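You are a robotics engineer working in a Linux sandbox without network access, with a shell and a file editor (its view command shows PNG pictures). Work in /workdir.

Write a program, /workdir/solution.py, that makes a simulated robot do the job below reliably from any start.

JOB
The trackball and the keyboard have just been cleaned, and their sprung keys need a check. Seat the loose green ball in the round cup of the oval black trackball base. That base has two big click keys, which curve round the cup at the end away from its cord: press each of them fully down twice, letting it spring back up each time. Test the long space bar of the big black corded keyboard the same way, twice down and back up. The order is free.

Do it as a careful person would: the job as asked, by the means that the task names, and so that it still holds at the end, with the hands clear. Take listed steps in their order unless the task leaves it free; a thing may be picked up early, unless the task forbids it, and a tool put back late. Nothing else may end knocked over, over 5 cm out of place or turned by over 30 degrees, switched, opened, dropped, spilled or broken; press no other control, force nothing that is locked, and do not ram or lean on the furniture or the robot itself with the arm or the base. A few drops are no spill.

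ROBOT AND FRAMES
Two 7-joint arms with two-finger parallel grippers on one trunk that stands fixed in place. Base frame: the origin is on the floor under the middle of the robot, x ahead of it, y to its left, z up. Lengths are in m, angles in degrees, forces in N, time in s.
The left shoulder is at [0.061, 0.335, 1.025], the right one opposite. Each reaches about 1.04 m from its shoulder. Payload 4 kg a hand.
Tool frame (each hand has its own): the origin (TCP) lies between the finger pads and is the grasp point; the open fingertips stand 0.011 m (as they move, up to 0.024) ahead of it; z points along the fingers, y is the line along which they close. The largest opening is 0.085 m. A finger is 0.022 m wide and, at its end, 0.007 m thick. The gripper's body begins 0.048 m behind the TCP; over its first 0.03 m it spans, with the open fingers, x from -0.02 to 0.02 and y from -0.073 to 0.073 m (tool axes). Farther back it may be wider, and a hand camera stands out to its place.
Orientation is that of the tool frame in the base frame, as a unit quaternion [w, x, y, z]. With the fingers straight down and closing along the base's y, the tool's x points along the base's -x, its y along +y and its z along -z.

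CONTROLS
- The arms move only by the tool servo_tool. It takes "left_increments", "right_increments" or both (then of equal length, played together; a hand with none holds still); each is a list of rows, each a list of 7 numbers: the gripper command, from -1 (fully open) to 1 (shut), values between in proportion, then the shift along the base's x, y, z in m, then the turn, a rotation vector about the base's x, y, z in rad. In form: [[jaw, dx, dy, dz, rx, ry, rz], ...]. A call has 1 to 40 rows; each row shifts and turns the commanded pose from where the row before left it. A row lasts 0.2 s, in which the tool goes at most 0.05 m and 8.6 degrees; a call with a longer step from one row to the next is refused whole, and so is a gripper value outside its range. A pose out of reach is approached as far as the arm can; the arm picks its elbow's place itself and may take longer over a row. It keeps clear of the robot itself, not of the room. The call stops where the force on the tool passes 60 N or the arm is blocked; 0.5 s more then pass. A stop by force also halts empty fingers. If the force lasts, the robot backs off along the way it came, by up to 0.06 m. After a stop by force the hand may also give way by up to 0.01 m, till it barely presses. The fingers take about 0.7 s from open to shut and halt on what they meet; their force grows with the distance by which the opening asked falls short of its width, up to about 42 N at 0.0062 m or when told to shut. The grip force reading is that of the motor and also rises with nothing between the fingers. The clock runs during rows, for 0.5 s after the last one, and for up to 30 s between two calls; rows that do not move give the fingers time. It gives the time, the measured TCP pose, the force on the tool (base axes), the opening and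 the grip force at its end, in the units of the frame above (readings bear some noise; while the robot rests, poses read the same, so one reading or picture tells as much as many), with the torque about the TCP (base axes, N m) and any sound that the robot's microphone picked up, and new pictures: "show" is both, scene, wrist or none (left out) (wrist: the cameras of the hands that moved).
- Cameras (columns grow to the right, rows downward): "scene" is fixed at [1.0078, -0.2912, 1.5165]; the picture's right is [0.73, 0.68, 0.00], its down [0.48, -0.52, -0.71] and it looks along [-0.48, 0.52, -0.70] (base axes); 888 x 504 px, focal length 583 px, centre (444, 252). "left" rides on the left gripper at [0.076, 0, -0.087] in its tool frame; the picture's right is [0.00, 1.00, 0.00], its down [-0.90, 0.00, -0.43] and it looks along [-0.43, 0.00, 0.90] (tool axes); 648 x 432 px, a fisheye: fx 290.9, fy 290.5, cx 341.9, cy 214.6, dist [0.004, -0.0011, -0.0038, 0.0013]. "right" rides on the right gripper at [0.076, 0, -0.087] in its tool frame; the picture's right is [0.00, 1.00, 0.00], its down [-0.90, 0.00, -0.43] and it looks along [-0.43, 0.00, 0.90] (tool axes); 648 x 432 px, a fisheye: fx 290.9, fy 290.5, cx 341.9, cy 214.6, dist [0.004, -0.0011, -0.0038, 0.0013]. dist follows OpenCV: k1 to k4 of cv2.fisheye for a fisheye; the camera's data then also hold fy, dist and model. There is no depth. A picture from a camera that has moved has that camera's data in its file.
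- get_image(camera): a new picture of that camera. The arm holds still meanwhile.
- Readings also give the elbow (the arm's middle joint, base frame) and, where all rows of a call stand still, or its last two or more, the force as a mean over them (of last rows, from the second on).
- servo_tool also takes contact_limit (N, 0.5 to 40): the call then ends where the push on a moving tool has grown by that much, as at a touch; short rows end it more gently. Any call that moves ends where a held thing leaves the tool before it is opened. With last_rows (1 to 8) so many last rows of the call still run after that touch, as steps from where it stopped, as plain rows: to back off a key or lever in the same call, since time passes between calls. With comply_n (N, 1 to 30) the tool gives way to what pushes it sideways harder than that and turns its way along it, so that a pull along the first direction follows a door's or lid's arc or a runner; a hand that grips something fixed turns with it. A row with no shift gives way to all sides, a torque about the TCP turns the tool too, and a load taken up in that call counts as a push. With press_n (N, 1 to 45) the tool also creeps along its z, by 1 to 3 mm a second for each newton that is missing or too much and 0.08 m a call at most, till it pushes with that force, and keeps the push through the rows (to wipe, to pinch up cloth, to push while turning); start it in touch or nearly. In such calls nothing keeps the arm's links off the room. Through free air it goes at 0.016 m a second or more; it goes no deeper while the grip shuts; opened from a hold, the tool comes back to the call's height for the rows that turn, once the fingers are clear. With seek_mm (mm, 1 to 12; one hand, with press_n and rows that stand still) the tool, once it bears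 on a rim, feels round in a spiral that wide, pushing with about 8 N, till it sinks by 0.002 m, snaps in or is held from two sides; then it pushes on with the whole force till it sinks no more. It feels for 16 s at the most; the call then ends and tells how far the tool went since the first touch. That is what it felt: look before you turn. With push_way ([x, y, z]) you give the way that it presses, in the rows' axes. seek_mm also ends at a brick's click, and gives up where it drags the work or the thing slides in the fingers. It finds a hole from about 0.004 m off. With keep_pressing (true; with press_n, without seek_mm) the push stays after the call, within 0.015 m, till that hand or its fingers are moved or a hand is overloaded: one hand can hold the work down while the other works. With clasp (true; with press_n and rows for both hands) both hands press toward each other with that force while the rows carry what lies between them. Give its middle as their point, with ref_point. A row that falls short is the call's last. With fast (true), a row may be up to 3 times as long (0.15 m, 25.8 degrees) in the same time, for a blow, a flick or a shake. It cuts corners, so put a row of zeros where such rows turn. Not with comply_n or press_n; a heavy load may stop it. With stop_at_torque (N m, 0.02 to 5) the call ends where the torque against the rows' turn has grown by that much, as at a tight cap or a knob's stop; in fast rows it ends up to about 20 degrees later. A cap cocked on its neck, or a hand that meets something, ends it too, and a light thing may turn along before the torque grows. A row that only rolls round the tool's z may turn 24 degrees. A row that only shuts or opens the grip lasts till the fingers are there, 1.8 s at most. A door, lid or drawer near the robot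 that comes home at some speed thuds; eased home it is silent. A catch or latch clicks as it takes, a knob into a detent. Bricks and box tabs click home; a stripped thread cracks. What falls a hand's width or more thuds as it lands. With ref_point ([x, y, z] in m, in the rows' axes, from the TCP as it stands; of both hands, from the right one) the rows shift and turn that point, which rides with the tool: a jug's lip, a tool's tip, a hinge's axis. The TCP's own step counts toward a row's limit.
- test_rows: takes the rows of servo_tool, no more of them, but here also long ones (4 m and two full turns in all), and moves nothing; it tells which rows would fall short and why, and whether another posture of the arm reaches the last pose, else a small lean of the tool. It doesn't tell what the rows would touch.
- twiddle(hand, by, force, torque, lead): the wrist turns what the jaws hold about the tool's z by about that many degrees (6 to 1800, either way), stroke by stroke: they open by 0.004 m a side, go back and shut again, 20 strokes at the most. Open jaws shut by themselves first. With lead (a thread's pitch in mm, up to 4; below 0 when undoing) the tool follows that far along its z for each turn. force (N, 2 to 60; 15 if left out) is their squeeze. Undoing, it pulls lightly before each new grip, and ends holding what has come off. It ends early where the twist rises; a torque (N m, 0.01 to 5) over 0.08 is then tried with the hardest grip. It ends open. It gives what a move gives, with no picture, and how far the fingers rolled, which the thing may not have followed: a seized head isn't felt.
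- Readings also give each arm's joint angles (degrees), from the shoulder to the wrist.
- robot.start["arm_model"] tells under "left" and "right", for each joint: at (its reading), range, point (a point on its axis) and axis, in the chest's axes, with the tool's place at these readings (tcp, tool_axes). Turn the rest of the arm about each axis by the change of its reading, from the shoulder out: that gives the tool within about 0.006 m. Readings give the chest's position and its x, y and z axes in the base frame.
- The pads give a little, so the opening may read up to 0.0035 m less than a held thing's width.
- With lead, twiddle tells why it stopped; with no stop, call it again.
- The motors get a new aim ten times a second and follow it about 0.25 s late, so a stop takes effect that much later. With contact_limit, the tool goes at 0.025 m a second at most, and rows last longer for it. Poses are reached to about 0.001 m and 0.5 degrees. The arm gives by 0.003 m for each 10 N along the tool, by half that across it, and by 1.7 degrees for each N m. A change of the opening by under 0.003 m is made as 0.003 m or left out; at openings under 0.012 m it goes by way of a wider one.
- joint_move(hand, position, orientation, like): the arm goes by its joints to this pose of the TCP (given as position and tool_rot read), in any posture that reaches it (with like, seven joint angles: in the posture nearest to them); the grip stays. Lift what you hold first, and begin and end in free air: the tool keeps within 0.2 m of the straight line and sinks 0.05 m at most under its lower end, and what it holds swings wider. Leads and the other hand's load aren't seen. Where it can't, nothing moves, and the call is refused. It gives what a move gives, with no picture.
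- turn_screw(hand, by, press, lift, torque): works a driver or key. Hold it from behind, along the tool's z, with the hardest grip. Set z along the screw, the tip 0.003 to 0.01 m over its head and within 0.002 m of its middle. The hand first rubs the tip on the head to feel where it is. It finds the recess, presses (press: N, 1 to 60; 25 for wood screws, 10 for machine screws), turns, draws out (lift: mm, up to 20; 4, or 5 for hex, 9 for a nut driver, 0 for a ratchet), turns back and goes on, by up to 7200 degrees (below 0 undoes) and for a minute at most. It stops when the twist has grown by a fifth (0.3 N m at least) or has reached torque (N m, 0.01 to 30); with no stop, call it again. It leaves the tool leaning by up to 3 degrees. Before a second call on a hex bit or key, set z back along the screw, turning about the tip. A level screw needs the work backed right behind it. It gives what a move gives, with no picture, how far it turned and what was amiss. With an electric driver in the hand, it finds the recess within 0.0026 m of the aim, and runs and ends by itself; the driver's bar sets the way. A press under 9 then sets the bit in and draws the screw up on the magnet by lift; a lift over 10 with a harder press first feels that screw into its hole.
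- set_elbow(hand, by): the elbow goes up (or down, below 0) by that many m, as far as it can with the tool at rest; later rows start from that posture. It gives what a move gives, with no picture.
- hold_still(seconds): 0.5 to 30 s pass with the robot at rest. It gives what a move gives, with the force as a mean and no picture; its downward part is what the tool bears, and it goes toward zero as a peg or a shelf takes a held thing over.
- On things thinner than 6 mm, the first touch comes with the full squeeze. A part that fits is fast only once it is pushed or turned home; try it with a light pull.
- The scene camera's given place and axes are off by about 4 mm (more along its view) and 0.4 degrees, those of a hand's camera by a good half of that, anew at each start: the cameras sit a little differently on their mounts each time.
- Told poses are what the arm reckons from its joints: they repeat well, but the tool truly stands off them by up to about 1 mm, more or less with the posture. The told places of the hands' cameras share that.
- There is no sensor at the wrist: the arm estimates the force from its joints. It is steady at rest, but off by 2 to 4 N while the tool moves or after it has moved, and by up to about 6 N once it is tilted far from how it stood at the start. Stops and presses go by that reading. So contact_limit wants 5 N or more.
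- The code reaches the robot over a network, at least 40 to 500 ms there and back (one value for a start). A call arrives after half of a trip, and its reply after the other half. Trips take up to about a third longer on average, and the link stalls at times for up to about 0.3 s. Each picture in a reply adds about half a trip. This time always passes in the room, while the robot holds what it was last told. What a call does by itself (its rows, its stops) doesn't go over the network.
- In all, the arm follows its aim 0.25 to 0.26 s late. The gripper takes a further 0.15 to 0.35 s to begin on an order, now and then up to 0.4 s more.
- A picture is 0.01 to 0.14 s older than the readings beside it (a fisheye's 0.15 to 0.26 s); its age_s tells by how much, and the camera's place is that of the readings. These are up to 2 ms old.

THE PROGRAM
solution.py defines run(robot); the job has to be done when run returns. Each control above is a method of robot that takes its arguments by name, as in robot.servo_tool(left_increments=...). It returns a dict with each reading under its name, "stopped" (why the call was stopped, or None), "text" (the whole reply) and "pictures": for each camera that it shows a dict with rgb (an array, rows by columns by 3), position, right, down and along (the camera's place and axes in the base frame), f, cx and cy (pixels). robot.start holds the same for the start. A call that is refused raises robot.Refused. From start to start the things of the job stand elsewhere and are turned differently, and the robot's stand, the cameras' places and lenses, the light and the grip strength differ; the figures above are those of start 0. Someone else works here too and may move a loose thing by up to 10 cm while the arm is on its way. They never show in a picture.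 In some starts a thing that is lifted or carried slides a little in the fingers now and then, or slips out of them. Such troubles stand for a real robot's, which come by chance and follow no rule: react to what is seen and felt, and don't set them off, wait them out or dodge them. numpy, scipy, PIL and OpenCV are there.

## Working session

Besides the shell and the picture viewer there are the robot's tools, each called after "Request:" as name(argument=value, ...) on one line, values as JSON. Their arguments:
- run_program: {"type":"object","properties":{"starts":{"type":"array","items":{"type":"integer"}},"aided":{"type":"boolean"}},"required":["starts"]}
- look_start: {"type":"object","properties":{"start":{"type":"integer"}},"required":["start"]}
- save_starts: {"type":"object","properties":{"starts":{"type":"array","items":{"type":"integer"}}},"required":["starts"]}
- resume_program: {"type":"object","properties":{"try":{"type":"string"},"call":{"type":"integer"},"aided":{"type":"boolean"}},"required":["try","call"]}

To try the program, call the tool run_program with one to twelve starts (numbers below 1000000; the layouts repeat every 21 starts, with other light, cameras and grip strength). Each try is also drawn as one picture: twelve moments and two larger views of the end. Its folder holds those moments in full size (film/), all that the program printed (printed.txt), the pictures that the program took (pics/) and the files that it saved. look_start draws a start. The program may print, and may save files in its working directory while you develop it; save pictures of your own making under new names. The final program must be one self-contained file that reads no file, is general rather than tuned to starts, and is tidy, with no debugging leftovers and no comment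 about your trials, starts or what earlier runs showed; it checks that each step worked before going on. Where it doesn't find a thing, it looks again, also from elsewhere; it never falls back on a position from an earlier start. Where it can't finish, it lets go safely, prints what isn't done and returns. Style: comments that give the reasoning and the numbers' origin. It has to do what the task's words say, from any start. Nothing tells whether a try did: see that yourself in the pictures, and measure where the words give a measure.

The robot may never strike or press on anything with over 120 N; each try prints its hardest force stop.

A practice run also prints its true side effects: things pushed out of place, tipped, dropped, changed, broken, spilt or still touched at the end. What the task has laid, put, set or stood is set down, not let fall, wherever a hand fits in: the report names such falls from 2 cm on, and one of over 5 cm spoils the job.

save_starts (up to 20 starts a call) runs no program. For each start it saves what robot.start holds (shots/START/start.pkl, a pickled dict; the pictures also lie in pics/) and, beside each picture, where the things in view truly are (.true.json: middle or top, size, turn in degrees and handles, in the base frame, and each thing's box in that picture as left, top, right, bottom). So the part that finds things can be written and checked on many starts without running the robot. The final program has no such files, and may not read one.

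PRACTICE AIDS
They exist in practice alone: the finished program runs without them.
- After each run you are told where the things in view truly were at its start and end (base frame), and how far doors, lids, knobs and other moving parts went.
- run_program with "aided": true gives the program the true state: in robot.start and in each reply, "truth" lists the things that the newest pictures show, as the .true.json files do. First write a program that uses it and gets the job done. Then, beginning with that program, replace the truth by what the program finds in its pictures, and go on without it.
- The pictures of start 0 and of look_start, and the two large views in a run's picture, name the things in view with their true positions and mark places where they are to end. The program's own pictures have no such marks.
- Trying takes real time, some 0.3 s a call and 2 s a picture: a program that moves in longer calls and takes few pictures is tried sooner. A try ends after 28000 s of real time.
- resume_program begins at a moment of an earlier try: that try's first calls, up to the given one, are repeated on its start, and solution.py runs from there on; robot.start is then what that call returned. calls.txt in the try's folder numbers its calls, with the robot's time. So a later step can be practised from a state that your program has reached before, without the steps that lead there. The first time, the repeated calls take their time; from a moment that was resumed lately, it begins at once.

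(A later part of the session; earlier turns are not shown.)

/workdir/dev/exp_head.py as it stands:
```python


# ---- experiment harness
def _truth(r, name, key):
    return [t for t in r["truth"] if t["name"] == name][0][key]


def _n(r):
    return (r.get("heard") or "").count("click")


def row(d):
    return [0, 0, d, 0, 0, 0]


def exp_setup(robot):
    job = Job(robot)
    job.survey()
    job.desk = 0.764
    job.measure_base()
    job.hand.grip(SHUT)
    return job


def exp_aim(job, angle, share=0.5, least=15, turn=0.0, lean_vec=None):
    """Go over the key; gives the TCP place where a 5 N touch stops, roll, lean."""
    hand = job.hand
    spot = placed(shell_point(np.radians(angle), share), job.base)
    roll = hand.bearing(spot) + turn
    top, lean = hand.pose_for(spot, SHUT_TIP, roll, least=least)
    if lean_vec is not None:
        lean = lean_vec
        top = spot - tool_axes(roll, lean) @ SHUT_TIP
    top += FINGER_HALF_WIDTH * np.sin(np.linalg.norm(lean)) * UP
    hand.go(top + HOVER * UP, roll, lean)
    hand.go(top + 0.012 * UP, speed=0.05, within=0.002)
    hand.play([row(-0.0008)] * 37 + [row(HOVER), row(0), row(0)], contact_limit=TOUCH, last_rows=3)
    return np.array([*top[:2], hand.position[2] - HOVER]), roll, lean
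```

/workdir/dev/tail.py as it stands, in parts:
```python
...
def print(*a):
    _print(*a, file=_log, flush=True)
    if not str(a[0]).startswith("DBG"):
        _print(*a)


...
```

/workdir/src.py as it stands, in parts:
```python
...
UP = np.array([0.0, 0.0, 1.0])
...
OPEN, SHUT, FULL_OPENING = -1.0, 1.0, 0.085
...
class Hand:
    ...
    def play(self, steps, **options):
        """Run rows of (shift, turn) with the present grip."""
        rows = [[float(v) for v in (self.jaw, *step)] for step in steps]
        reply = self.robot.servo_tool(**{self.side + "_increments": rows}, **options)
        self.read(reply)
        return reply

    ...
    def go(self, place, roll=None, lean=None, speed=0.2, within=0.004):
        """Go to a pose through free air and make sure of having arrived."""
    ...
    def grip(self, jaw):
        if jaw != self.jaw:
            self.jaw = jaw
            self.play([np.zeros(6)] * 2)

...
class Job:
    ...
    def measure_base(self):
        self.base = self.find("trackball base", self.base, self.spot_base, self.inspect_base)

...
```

```bash
cd /workdir && d=$(ls -d runs/* | tail -1); grep "DBG EXP" $d/log.txt | cut -c9-; tail -22 $d/log.txt | grep -v "DBG EXP\|truth" | tail -4 | cut -c1-1500
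```

```text
-0.0003 0 [0.4 0.7 4.1] [-0.4, 0.4, -0.4] -0.0 [9.9, 68.5, -3.2, 36.5, 3.4, 52.2, -1.0]
-0.0003 0 [0.3 0.9 2.6] [0.7, 1.3, -0.2] -0.0 [9.9, 68.6, -3.2, 36.6, 3.4, 52.0, -1.0]
-0.0003 0 [0.3 0.9 2.8] [0.6, 1.3, -0.2] -0.0 [9.9, 68.6, -3.2, 36.6, 3.4, 52.0, -1.0]
-0.0003 0 [0.3 0.9 2.8] [0.7, 1.3, -0.2] -0.0 [9.9, 68.6, -3.2, 36.6, 3.4, 52.0, -1.0]
-0.0003 0 [0.3 0.5 1.9] [-0.1, 0.2, 0.4] -0.0 [9.9, 68.6, -3.2, 36.6, 3.4, 51.9, -1.0]
-0.0003 0 [0.3 0.5 1.9] [0.0, 0.2, 0.4] -0.0 [9.9, 68.6, -3.2, 36.6, 3.4, 51.9, -1.0]
-0.0003 0 [0.3 0.5 2. ] [-0.1, 0.2, 0.4] -0.0 [9.9, 68.6, -3.2, 36.6, 3.4, 51.9, -1.0]
-0.0003 0 [0.4 0.7 1.3] [-0.4, 0.3, 0.9] 0.0002 [9.9, 68.7, -3.2, 36.7, 3.4, 51.8, -1.0]
-0.0003 0 [0.3 0.7 1.2] [-0.4, 0.2, 0.9] 0.0002 [9.9, 68.7, -3.2, 36.7, 3.4, 51.8, -1.0]
-0.0003 0 [0.3 0.7 1.2] [-0.5, 0.3, 0.9] 0.0002 [9.9, 68.7, -3.2, 36.7, 3.4, 51.8, -1.0]
-0.0003 1 [0.2 0.7 0.6] [-0.5, -0.1, 1.4] 0.0008 [9.9, 68.7, -3.2, 36.7, 3.4, 51.7, -1.0]
-0.0003 0 [0.2 0.7 0.4] [-0.4, -0.1, 1.4] 0.0009 [9.9, 68.7, -3.2, 36.7, 3.4, 51.7, -1.0]
-0.0003 0 [0.2 0.7 0.5] [-0.4, -0.1, 1.4] 0.0009 [9.9, 68.7, -3.2, 36.7, 3.4, 51.7, -1.0]
-0.0003 1 [ 0.2  0.6 -0.1] [-1.2, 0.0, 2.1] 0.0012 [9.9, 68.7, -3.2, 36.8, 3.4, 51.6, -1.0]
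-0.0003 0 [ 0.2  0.6 -0.1] [-1.2, 0.1, 1.9] 0.0012 [9.9, 68.7, -3.2, 36.8, 3.4, 51.6, -1.0]
-0.0003 0 [ 0.2  0.6 -0.1] [-0.9, 0.0, 2.3] 0.0012 [9.9, 68.7, -3.2, 36.9, 3.4, 51.5, -1.0]
-0.0003 0 [ 0.2  0.6 -0.1] [-0.8, 0.0, 2.8] 0.0012 [9.9, 68.7, -3.2, 36.9, 3.4, 51.5, -1.0]
0.0003 0 [ 0.2  0.6 -0.1] [-0.7, -0.1, 3.0] 0.0012 [9.9, 68.7, -3.2, 36.9, 3.4, 51.5, -1.0]
0.0003 0 [ 0.2  0.6 -0.1] [-0.6, -0.1, 3.0] 0.0012 [9.9, 68.7, -3.2, 36.9, 3.4, 51.5, -1.0]
0.0003 0 [ 0.2  0.6 -0.1] [-0.6, 0.0, 3.0] 0.0012 [9.9, 68.7, -3.2, 36.9, 3.4, 51.5, -1.0]
0.0003 0 [-0.1  0.6 -0.2] [-0.8, -0.1, 1.9] 0.0012 [9.9, 68.7, -3.2, 36.9, 3.4, 51.6, -1.0]
0.0003 0 [-0.1  0.6 -0.1] [-1.4, -0.1, 1.6] 0.0012 [9.9, 68.7, -3.2, 36.8, 3.4, 51.7, -1.0]
0.0003 0 [-0.1  0.6  0.2] [-1.7, -0.1, 1.5] 0.0009 [9.9, 68.7, -3.2, 36.8, 3.4, 51.7, -1.0]
0.0003 0 [-0.1  0.6  0.4] [-0.8, -0.2, 1.5] 0.0007 [9.9, 68.6, -3.2, 37.0, 3.4, 51.6, -1.0]
0.0003 0 [-0.2  0.7  1. ] [-0.8, -0.2, 1.2] 0.0003 [9.9, 68.6, -3.2, 36.9, 3.4, 51.7, -1.0]
0.0003 0 [-0.2  0.7  1. ] [-0.7, -0.3, 1.3] 0.0003 [9.9, 68.6, -3.2, 36.9, 3.4, 51.7, -1.0]
0.0003 0 [-0.1  0.7  1.9] [-0.4, 0.1, 0.1] -0.0 [9.9, 68.5, -3.2, 36.8, 3.4, 51.8, -1.0]
0.0003 0 [-0.1  0.7  1.9] [-0.5, 0.1, 0.1] -0.0 [9.9, 68.5, -3.2, 36.8, 3.4, 51.8, -1.0]
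0.0003 0 [-0.1  0.7  1.9] [-0.5, 0.0, 0.0] -0.0 [9.9, 68.5, -3.2, 36.8, 3.4, 51.8, -1.0]
0.0003 0 [-0.1  0.8  2.9] [-0.6, 0.0, -0.8] -0.0 [9.9, 68.5, -3.2, 36.8, 3.4, 51.9, -1.0]
0.0003 0 [-0.1  0.9  3. ] [-0.6, 0.0, -0.9] -0.0 [9.9, 68.5, -3.2, 36.8, 3.4, 51.9, -1.0]
0.0003 0 [-0.1  0.9  2.8] [-0.6, 0.0, -0.9] -0.0 [9.9, 68.5, -3.2, 36.8, 3.4, 51.9, -1.0]
0.0003 0 [-0.1  0.9  2.9] [-0.6, 0.0, -0.8] -0.0 [9.9, 68.5, -3.2, 36.8, 3.4, 51.9, -1.0]
0.0003 0 [0.1 0.7 4.3] [-0.8, -0.8, 0.5] -0.0 [9.9, 68.4, -3.2, 36.7, 3.4, 52.0, -1.0]
-0.001 0 [ 0.3 -0.4  2.1] [-1.0, -1.0, 2.1] -0.0 [10.0, 68.2, -3.2, 37.7, 3.6, 50.9, -0.7]
-0.001 0 [ 0.2 -0.4  1.8] [-1.0, -1.0, 2.0] -0.0 [10.0, 68.2, -3.2, 37.7, 3.6, 50.8, -0.7]
-0.001 0 [ 0.3 -0.5  0.8] [-0.6, -0.5, 2.3] 0.0007 [10.0, 68.3, -3.2, 37.7, 3.6, 50.7, -0.7]
-0.001 1 [ 0.4 -0.4  0.3] [-0.7, -0.6, 3.0] 0.0012 [10.0, 68.4, -3.2, 37.8, 3.6, 50.6, -0.7]
-0.001 0 [ 0.4 -0.4  0.2] [-1.4, -0.5, 4.3] 0.0012 [10.0, 68.3, -3.2, 37.9, 3.6, 50.5, -0.7]
0.001 0 [ 0.4 -0.4  0.2] [-0.7, -0.7, 4.1] 0.0012 [10.0, 68.4, -3.2, 37.8, 3.6, 50.5, -0.7]
0.001 0 [ 0.1 -0.3  0.2] [-0.4, -0.8, 2.9] 0.0012 [10.0, 68.4, -3.2, 37.8, 3.6, 50.7, -0.7]
0.001 0 [-0.1 -0.3  1.2] [-0.7, -1.1, 1.7] -0.0 [10.0, 68.2, -3.2, 37.9, 3.6, 50.7, -0.7]
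0.001 0 [-0.1 -0.3  2.4] [-1.0, 0.0, 0.6] -0.0 [10.0, 68.1, -3.2, 37.8, 3.6, 50.8, -0.7]
0.001 0 [-0.  -0.2  3.7] [-0.9, 0.0, -0.6] -0.0 [10.0, 68.1, -3.2, 37.8, 3.6, 50.9, -0.7]
left joints allow a turn about the tool's z of: [190.0, -190.0]
chest position: [0.0, 0.0, 1.0248]
chest axes: [[1.0, 0.0, 0.0], [0.0, 1.0, 0.0], [0.0, 0.0, 1.0]]
DBG [{'name': 'right click key', 'centre': [0.913, 0.126, 0.783], 'handles': [[0.903, 0.121, 0.789]], 'moves': 'slides', 'axis': [0.0, 0.0, -1.0], 'now': -0.0, 'shut_open': [0.0, 0.001]}, {'name': 'left click key', 'centre': [0.877, 0.173, 0.783], 'handles': [[0.869, 0.165, 0.789]], 'moves': 'slides', 'axis': [0.0, 0.0, -1.0], 'now': -0.0, 'shut_open': [0.0, 0.001]}, {'name': 'trackball base', 'centre': [0.933, 0.18, 0.78], 'size': [0.134, 0.19, 0.033], 'yaw': -52.0, 'tilt': 0, 'foot_top_z': [0.764, 0.797]}]
```

```bash
cd /workdir && cat > dev/exp2.py <<'EOF'

def run(robot):
    job = exp_setup(robot)
    hand = job.hand
    V = {"base": {}, "roll90": dict(turn=1.57), "roll45": dict(turn=0.8), "jaw.7": dict(jaw=0.7), "lean48": dict(least=48), "sh.25": dict(share=0.25), "sh.75": dict(share=0.75),
         "a110": dict(angle=110), "a165": dict(angle=165), "base2": {}}
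    for name, v in V.items():
        v = dict(v)
        job.measure_base()
        hand.grip(v.pop("jaw", SHUT))
        low, roll, lean = exp_aim(job, v.pop("angle", 140), **v)
        for style in "ac" * 6:
            step, depth, lift = {"a": (0.0008, 0.002, [0.049]), "c": (0.0008, 0.002, [0.002] * 6)}[style]
            hand.go(low + 0.008 * UP, roll, lean, speed=0.1, within=0.002)
            d = hand.position[2] - low[2] + depth
            n = int(round(d / step))
            r1 = hand.play([row(-d / n)] * n)
            k1 = max(t.get("now", 0) for t in r1["truth"] if "click key" in t["name"])
            r3 = hand.play([row(x) for x in lift] + [row(0)])
            print("DBG EXP", name, style, "%d%d%s" % (_n(r1), _n(r3), "" if k1 > 0.0011 else "?"))
        hand.go(low + 0.05 * UP)
EOF
cat > dev/ex.sh <<'EOF'
for d in /workdir/runs/$(ls /workdir/runs | tail -1 | cut -c1-3)_*; do echo $d; grep "DBG EXP" $d/log.txt | awk '{k=$3" "$4; a[k]=a[k]" "$5} END{for(k in a) print k, a[k]}' | sort; done
EOF
cat src.py dev/exp_head.py dev/exp2.py dev/tail.py > solution.py
```

```text
(no output)
```

Request:
run_program(starts=[35], aided=true)

```text
start 35: the program ran to its end; ended at 897 s after 482 calls; force stops 0; side effects: none; picture: runs/021_start35/film.png
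truly, at the start (base frame, m): trackball ball middle [0.382, 0.447, 0.791], turned -129.0 degrees; trackball cup top [0.923, 0.172, 0.775], turned -45.0 degrees; right click key middle [0.913, 0.127, 0.783], slid to -0.0 (shut 0.0, open 0.001); left click key middle [0.877, 0.173, 0.783], slid to -0.0 (shut 0.0, open 0.001); space key middle [0.522, 0.43, 0.788], slid to -0.0 (shut 0.0, open 0.004); alt key middle [0.473, 0.482, 0.788], slid to -0.0 (shut 0.0, open 0.004); letter c key middle [0.508, 0.473, 0.789], slid to -0.0 (shut 0.0, open 0.004); letter v key middle [0.521, 0.459, 0.789], slid to -0.0 (shut 0.0, open 0.004); letter x key middle [0.495, 0.487, 0.789], slid to -0.0 (shut 0.0, open 0.004); letter b key middle [0.535, 0.445, 0.789], slid to -0.0 (shut 0.0, open 0.004); letter z key middle [0.482, 0.5, 0.789], slid to -0.0 (shut 0.0, open 0.004); letter f key middle [0.529, 0.479, 0.79], slid to -0.0 (shut 0.0, open 0.004); system key middle [0.457, 0.499, 0.788], slid to -0.0 (shut 0.0, open 0.004); letter d key middle [0.516, 0.493, 0.79], slid to -0.0 (shut 0.0, open 0.004); letter n key middle [0.548, 0.431, 0.789], slid to -0.0 (shut 0.0, open 0.004); letter g key middle [0.542, 0.465, 0.79], slid to -0.0 (shut 0.0, open 0.004)
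truly, at the end (base frame, m): trackball ball middle [0.383, 0.446, 0.791], turned -129.0 degrees; trackball cup top [0.928, 0.173, 0.775], turned -45.0 degrees; right click key middle [0.918, 0.128, 0.783], slid to -0.0 (shut 0.0, open 0.001); left click key middle [0.882, 0.174, 0.783], slid to -0.0 (shut 0.0, open 0.001); space key middle [0.523, 0.43, 0.788], slid to -0.0 (shut 0.0, open 0.004); trackball base middle [0.939, 0.181, 0.78], turned -52.0 degrees; wrist rest middle [0.813, 0.083, 0.769], turned -52.0 degrees; keypad minus key middle [0.777, 0.274, 0.792], slid to -0.0 (shut 0.0, open 0.004); keypad plus key middle [0.756, 0.254, 0.791], slid to -0.0 (shut 0.0, open 0.004); volume dial middle [0.791, 0.298, 0.795], turned to -0.0 degrees (shut -120.0, open 120.0); keypad enter key middle [0.728, 0.228, 0.788], slid to -0.0 (shut 0.0, open 0.004); keypad star key middle [0.764, 0.287, 0.792], slid to -0.0 (shut 0.0, open 0.004); keypad nine key middle [0.75, 0.274, 0.791], slid to -0.0 (shut 0.0, open 0.004); keypad six key middle [0.736, 0.261, 0.79], slid to -0.0 (shut 0.0, open 0.004); keypad three key middle [0.722, 0.248, 0.789], slid to -0.0 (shut 0.0, open 0.004); row seven pad one middle [0.992, 0.075, 0.778], slid to -0.0 (shut 0.0, open 0.002)
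truly, parts that move: right click key slides from 0 (shut) to 1 (open) mm: -0 at the start, -0 to -0 on the way, -0 at the end; left click key slides from 0 (shut) to 1 (open) mm: -0 at the start, -0 to 1.2 on the way, -0 at the end; space key slides from 0 (shut) to 4 (open) mm: -0 at the start, -0 to -0 on the way, -0 at the end; alt key slides from 0 (shut) to 4 (open) mm: -0 at the start, -0 to -0 on the way, -0 at the end; letter c key slides from 0 (shut) to 4 (open) mm: -0 at the start, -0 to -0 on the way, -0 at the end; letter v key slides from 0 (shut) to 4 (open) mm: -0 at the start, -0 to -0 on the way, -0 at the end; letter x key slides from 0 (shut) to 4 (open) mm: -0 at the start, -0 to -0 on the way, -0 at the end; letter b key slides from 0 (shut) to 4 (open) mm: -0 at the start, -0 to -0 on the way, -0 at the end
```

```bash
cd /workdir && sh dev/ex.sh
```

```text
/workdir/runs/021_start35
a110 a  10 10 10 10 10 10
a110 c  11 20 11 11 11 11
a165 a  10 10 10 20 10 10
a165 c  10 10 11 10 11 11
base a  11 10 10 10 10 10
base c  11 11 11 21 11 11
base2 a  11 10 10 11 10 11
base2 c  12 11 11 21 21 11
jaw.7 a  10 10 10 10 10 11
jaw.7 c  11 11 10 11 11 11
lean48 a  10 10 10 10 10 11
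lean48 c  10 11 10 11 10? 11
roll45 a  11 10 10 30 11 11
roll45 c  41 22 11 21 11 11
roll90 a  20 21 10 11 11 10
roll90 c  12 31 21 22 11 12
sh.25 a  11 10 11 10 11 10
sh.25 c  11 10 10 20 11 10
sh.75 a  10 10 11 10 10 10
sh.75 c  10 10 10 10 10 10
```

```bash
cd /workdir && cat > dev/exp2.py <<'EOF'

def arc(hand, d):
    """A row that lifts the TCP by d, turning about the shoulder."""
    arm = hand.position - hand.shoulder
    axis = np.cross(arm, UP) / np.linalg.norm(arm[:2])
    w = axis * d / np.linalg.norm(arm)
    return [*np.cross(w, arm), *w]


def run(robot):
    job = exp_setup(robot)
    hand = job.hand
    for rep in range(2):
        job.measure_base()
        low, roll, lean = exp_aim(job, 140)
        for style in "vabc" * 7:
            step, mk = {"v": (0.0008, row), "a": (0.0008, lambda d: arc(hand, d)), "b": (0.002, lambda d: arc(hand, d)), "c": (0.004, lambda d: arc(hand, d))}[style]
            hand.go(low + 0.008 * UP, roll, lean, speed=0.1, within=0.002)
            d = hand.position[2] - low[2] + 0.003
            n = int(round(d / step))
            r1 = hand.play([mk(-d / n)] * n)
            k1 = max(t.get("now", 0) for t in r1["truth"] if "click key" in t["name"])
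            r3 = hand.play([mk(0.002)] * 6 if rep == 0 else [mk(0.045), row(0)])
            print("DBG EXP", rep, style, "%d%d%s" % (_n(r1), _n(r3), "" if k1 > 0.0011 else "?"))
        hand.go(low + 0.05 * UP)
EOF
cat src.py dev/exp_head.py dev/exp2.py dev/tail.py > solution.py
```

```text
(no output)
```

Request:
run_program(starts=[35], aided=true)

```text
start 35: the program ran to its end; ended at 325 s after 196 calls; force stops 0; side effects: none; picture: runs/022_start35/film.png
truly, at the start (base frame, m): trackball ball middle [0.382, 0.447, 0.791], turned -129.0 degrees; trackball cup top [0.923, 0.172, 0.775], turned -45.0 degrees; right click key middle [0.913, 0.127, 0.783], slid to -0.0 (shut 0.0, open 0.001); left click key middle [0.877, 0.173, 0.783], slid to -0.0 (shut 0.0, open 0.001); space key middle [0.522, 0.43, 0.788], slid to -0.0 (shut 0.0, open 0.004); alt key middle [0.473, 0.482, 0.788], slid to -0.0 (shut 0.0, open 0.004); letter c key middle [0.508, 0.473, 0.789], slid to -0.0 (shut 0.0, open 0.004); letter v key middle [0.521, 0.459, 0.789], slid to -0.0 (shut 0.0, open 0.004); letter x key middle [0.495, 0.487, 0.789], slid to -0.0 (shut 0.0, open 0.004); letter b key middle [0.535, 0.445, 0.789], slid to -0.0 (shut 0.0, open 0.004); letter z key middle [0.482, 0.5, 0.789], slid to -0.0 (shut 0.0, open 0.004); letter f key middle [0.529, 0.479, 0.79], slid to -0.0 (shut 0.0, open 0.004); system key middle [0.457, 0.499, 0.788], slid to -0.0 (shut 0.0, open 0.004); letter d key middle [0.516, 0.493, 0.79], slid to -0.0 (shut 0.0, open 0.004); letter n key middle [0.548, 0.431, 0.789], slid to -0.0 (shut 0.0, open 0.004); letter g key middle [0.542, 0.465, 0.79], slid to -0.0 (shut 0.0, open 0.004)
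truly, at the end (base frame, m): trackball ball middle [0.382, 0.447, 0.791], turned -129.0 degrees; trackball cup top [0.925, 0.171, 0.775], turned -45.0 degrees; right click key middle [0.915, 0.126, 0.783], slid to -0.0 (shut 0.0, open 0.001); left click key middle [0.879, 0.172, 0.783], slid to -0.0 (shut 0.0, open 0.001); space key middle [0.523, 0.43, 0.788], slid to -0.0 (shut 0.0, open 0.004); trackball base middle [0.935, 0.179, 0.78], turned -52.0 degrees; wrist rest middle [0.813, 0.083, 0.769], turned -52.0 degrees; keypad minus key middle [0.776, 0.274, 0.792], slid to -0.0 (shut 0.0, open 0.004); keypad plus key middle [0.756, 0.254, 0.791], slid to -0.0 (shut 0.0, open 0.004); volume dial middle [0.791, 0.298, 0.795], turned to -0.0 degrees (shut -120.0, open 120.0); keypad enter key middle [0.728, 0.228, 0.788], slid to -0.0 (shut 0.0, open 0.004); keypad star key middle [0.763, 0.288, 0.792], slid to -0.0 (shut 0.0, open 0.004); keypad nine key middle [0.749, 0.274, 0.791], slid to -0.0 (shut 0.0, open 0.004); keypad six key middle [0.735, 0.261, 0.79], slid to -0.0 (shut 0.0, open 0.004); keypad three key middle [0.722, 0.248, 0.789], slid to -0.0 (shut 0.0, open 0.004); keypad dot key middle [0.708, 0.235, 0.788], slid to -0.0 (shut 0.0, open 0.004)
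truly, parts that move: right click key slides from 0 (shut) to 1 (open) mm: -0 at the start, -0 to -0 on the way, -0 at the end; left click key slides from 0 (shut) to 1 (open) mm: -0 at the start, -0 to 1.2 on the way, -0 at the end; space key slides from 0 (shut) to 4 (open) mm: -0 at the start, -0 to -0 on the way, -0 at the end; alt key slides from 0 (shut) to 4 (open) mm: -0 at the start, -0 to -0 on the way, -0 at the end; letter c key slides from 0 (shut) to 4 (open) mm: -0 at the start, -0 to -0 on the way, -0 at the end; letter v key slides from 0 (shut) to 4 (open) mm: -0 at the start, -0 to -0 on the way, -0 at the end; letter x key slides from 0 (shut) to 4 (open) mm: -0 at the start, -0 to -0 on the way, -0 at the end; letter b key slides from 0 (shut) to 4 (open) mm: -0 at the start, -0 to -0 on the way, -0 at the end
```

```bash
cd /workdir && sh dev/ex.sh
```

```text
/workdir/runs/022_start35
0 a  41 20 11 30 21 11? 21
0 b  31 11 11 21 20 41 30
0 c  10 31 11 11 20 41? 21?
0 v  11 11 11 11 11 11 11
1 a  20 40 10 32 20 40 30
1 b  40 11 30 20 21 40 10
1 c  40 20 20 30 11 20 40
1 v  10 11 11 10 11 10 20
```

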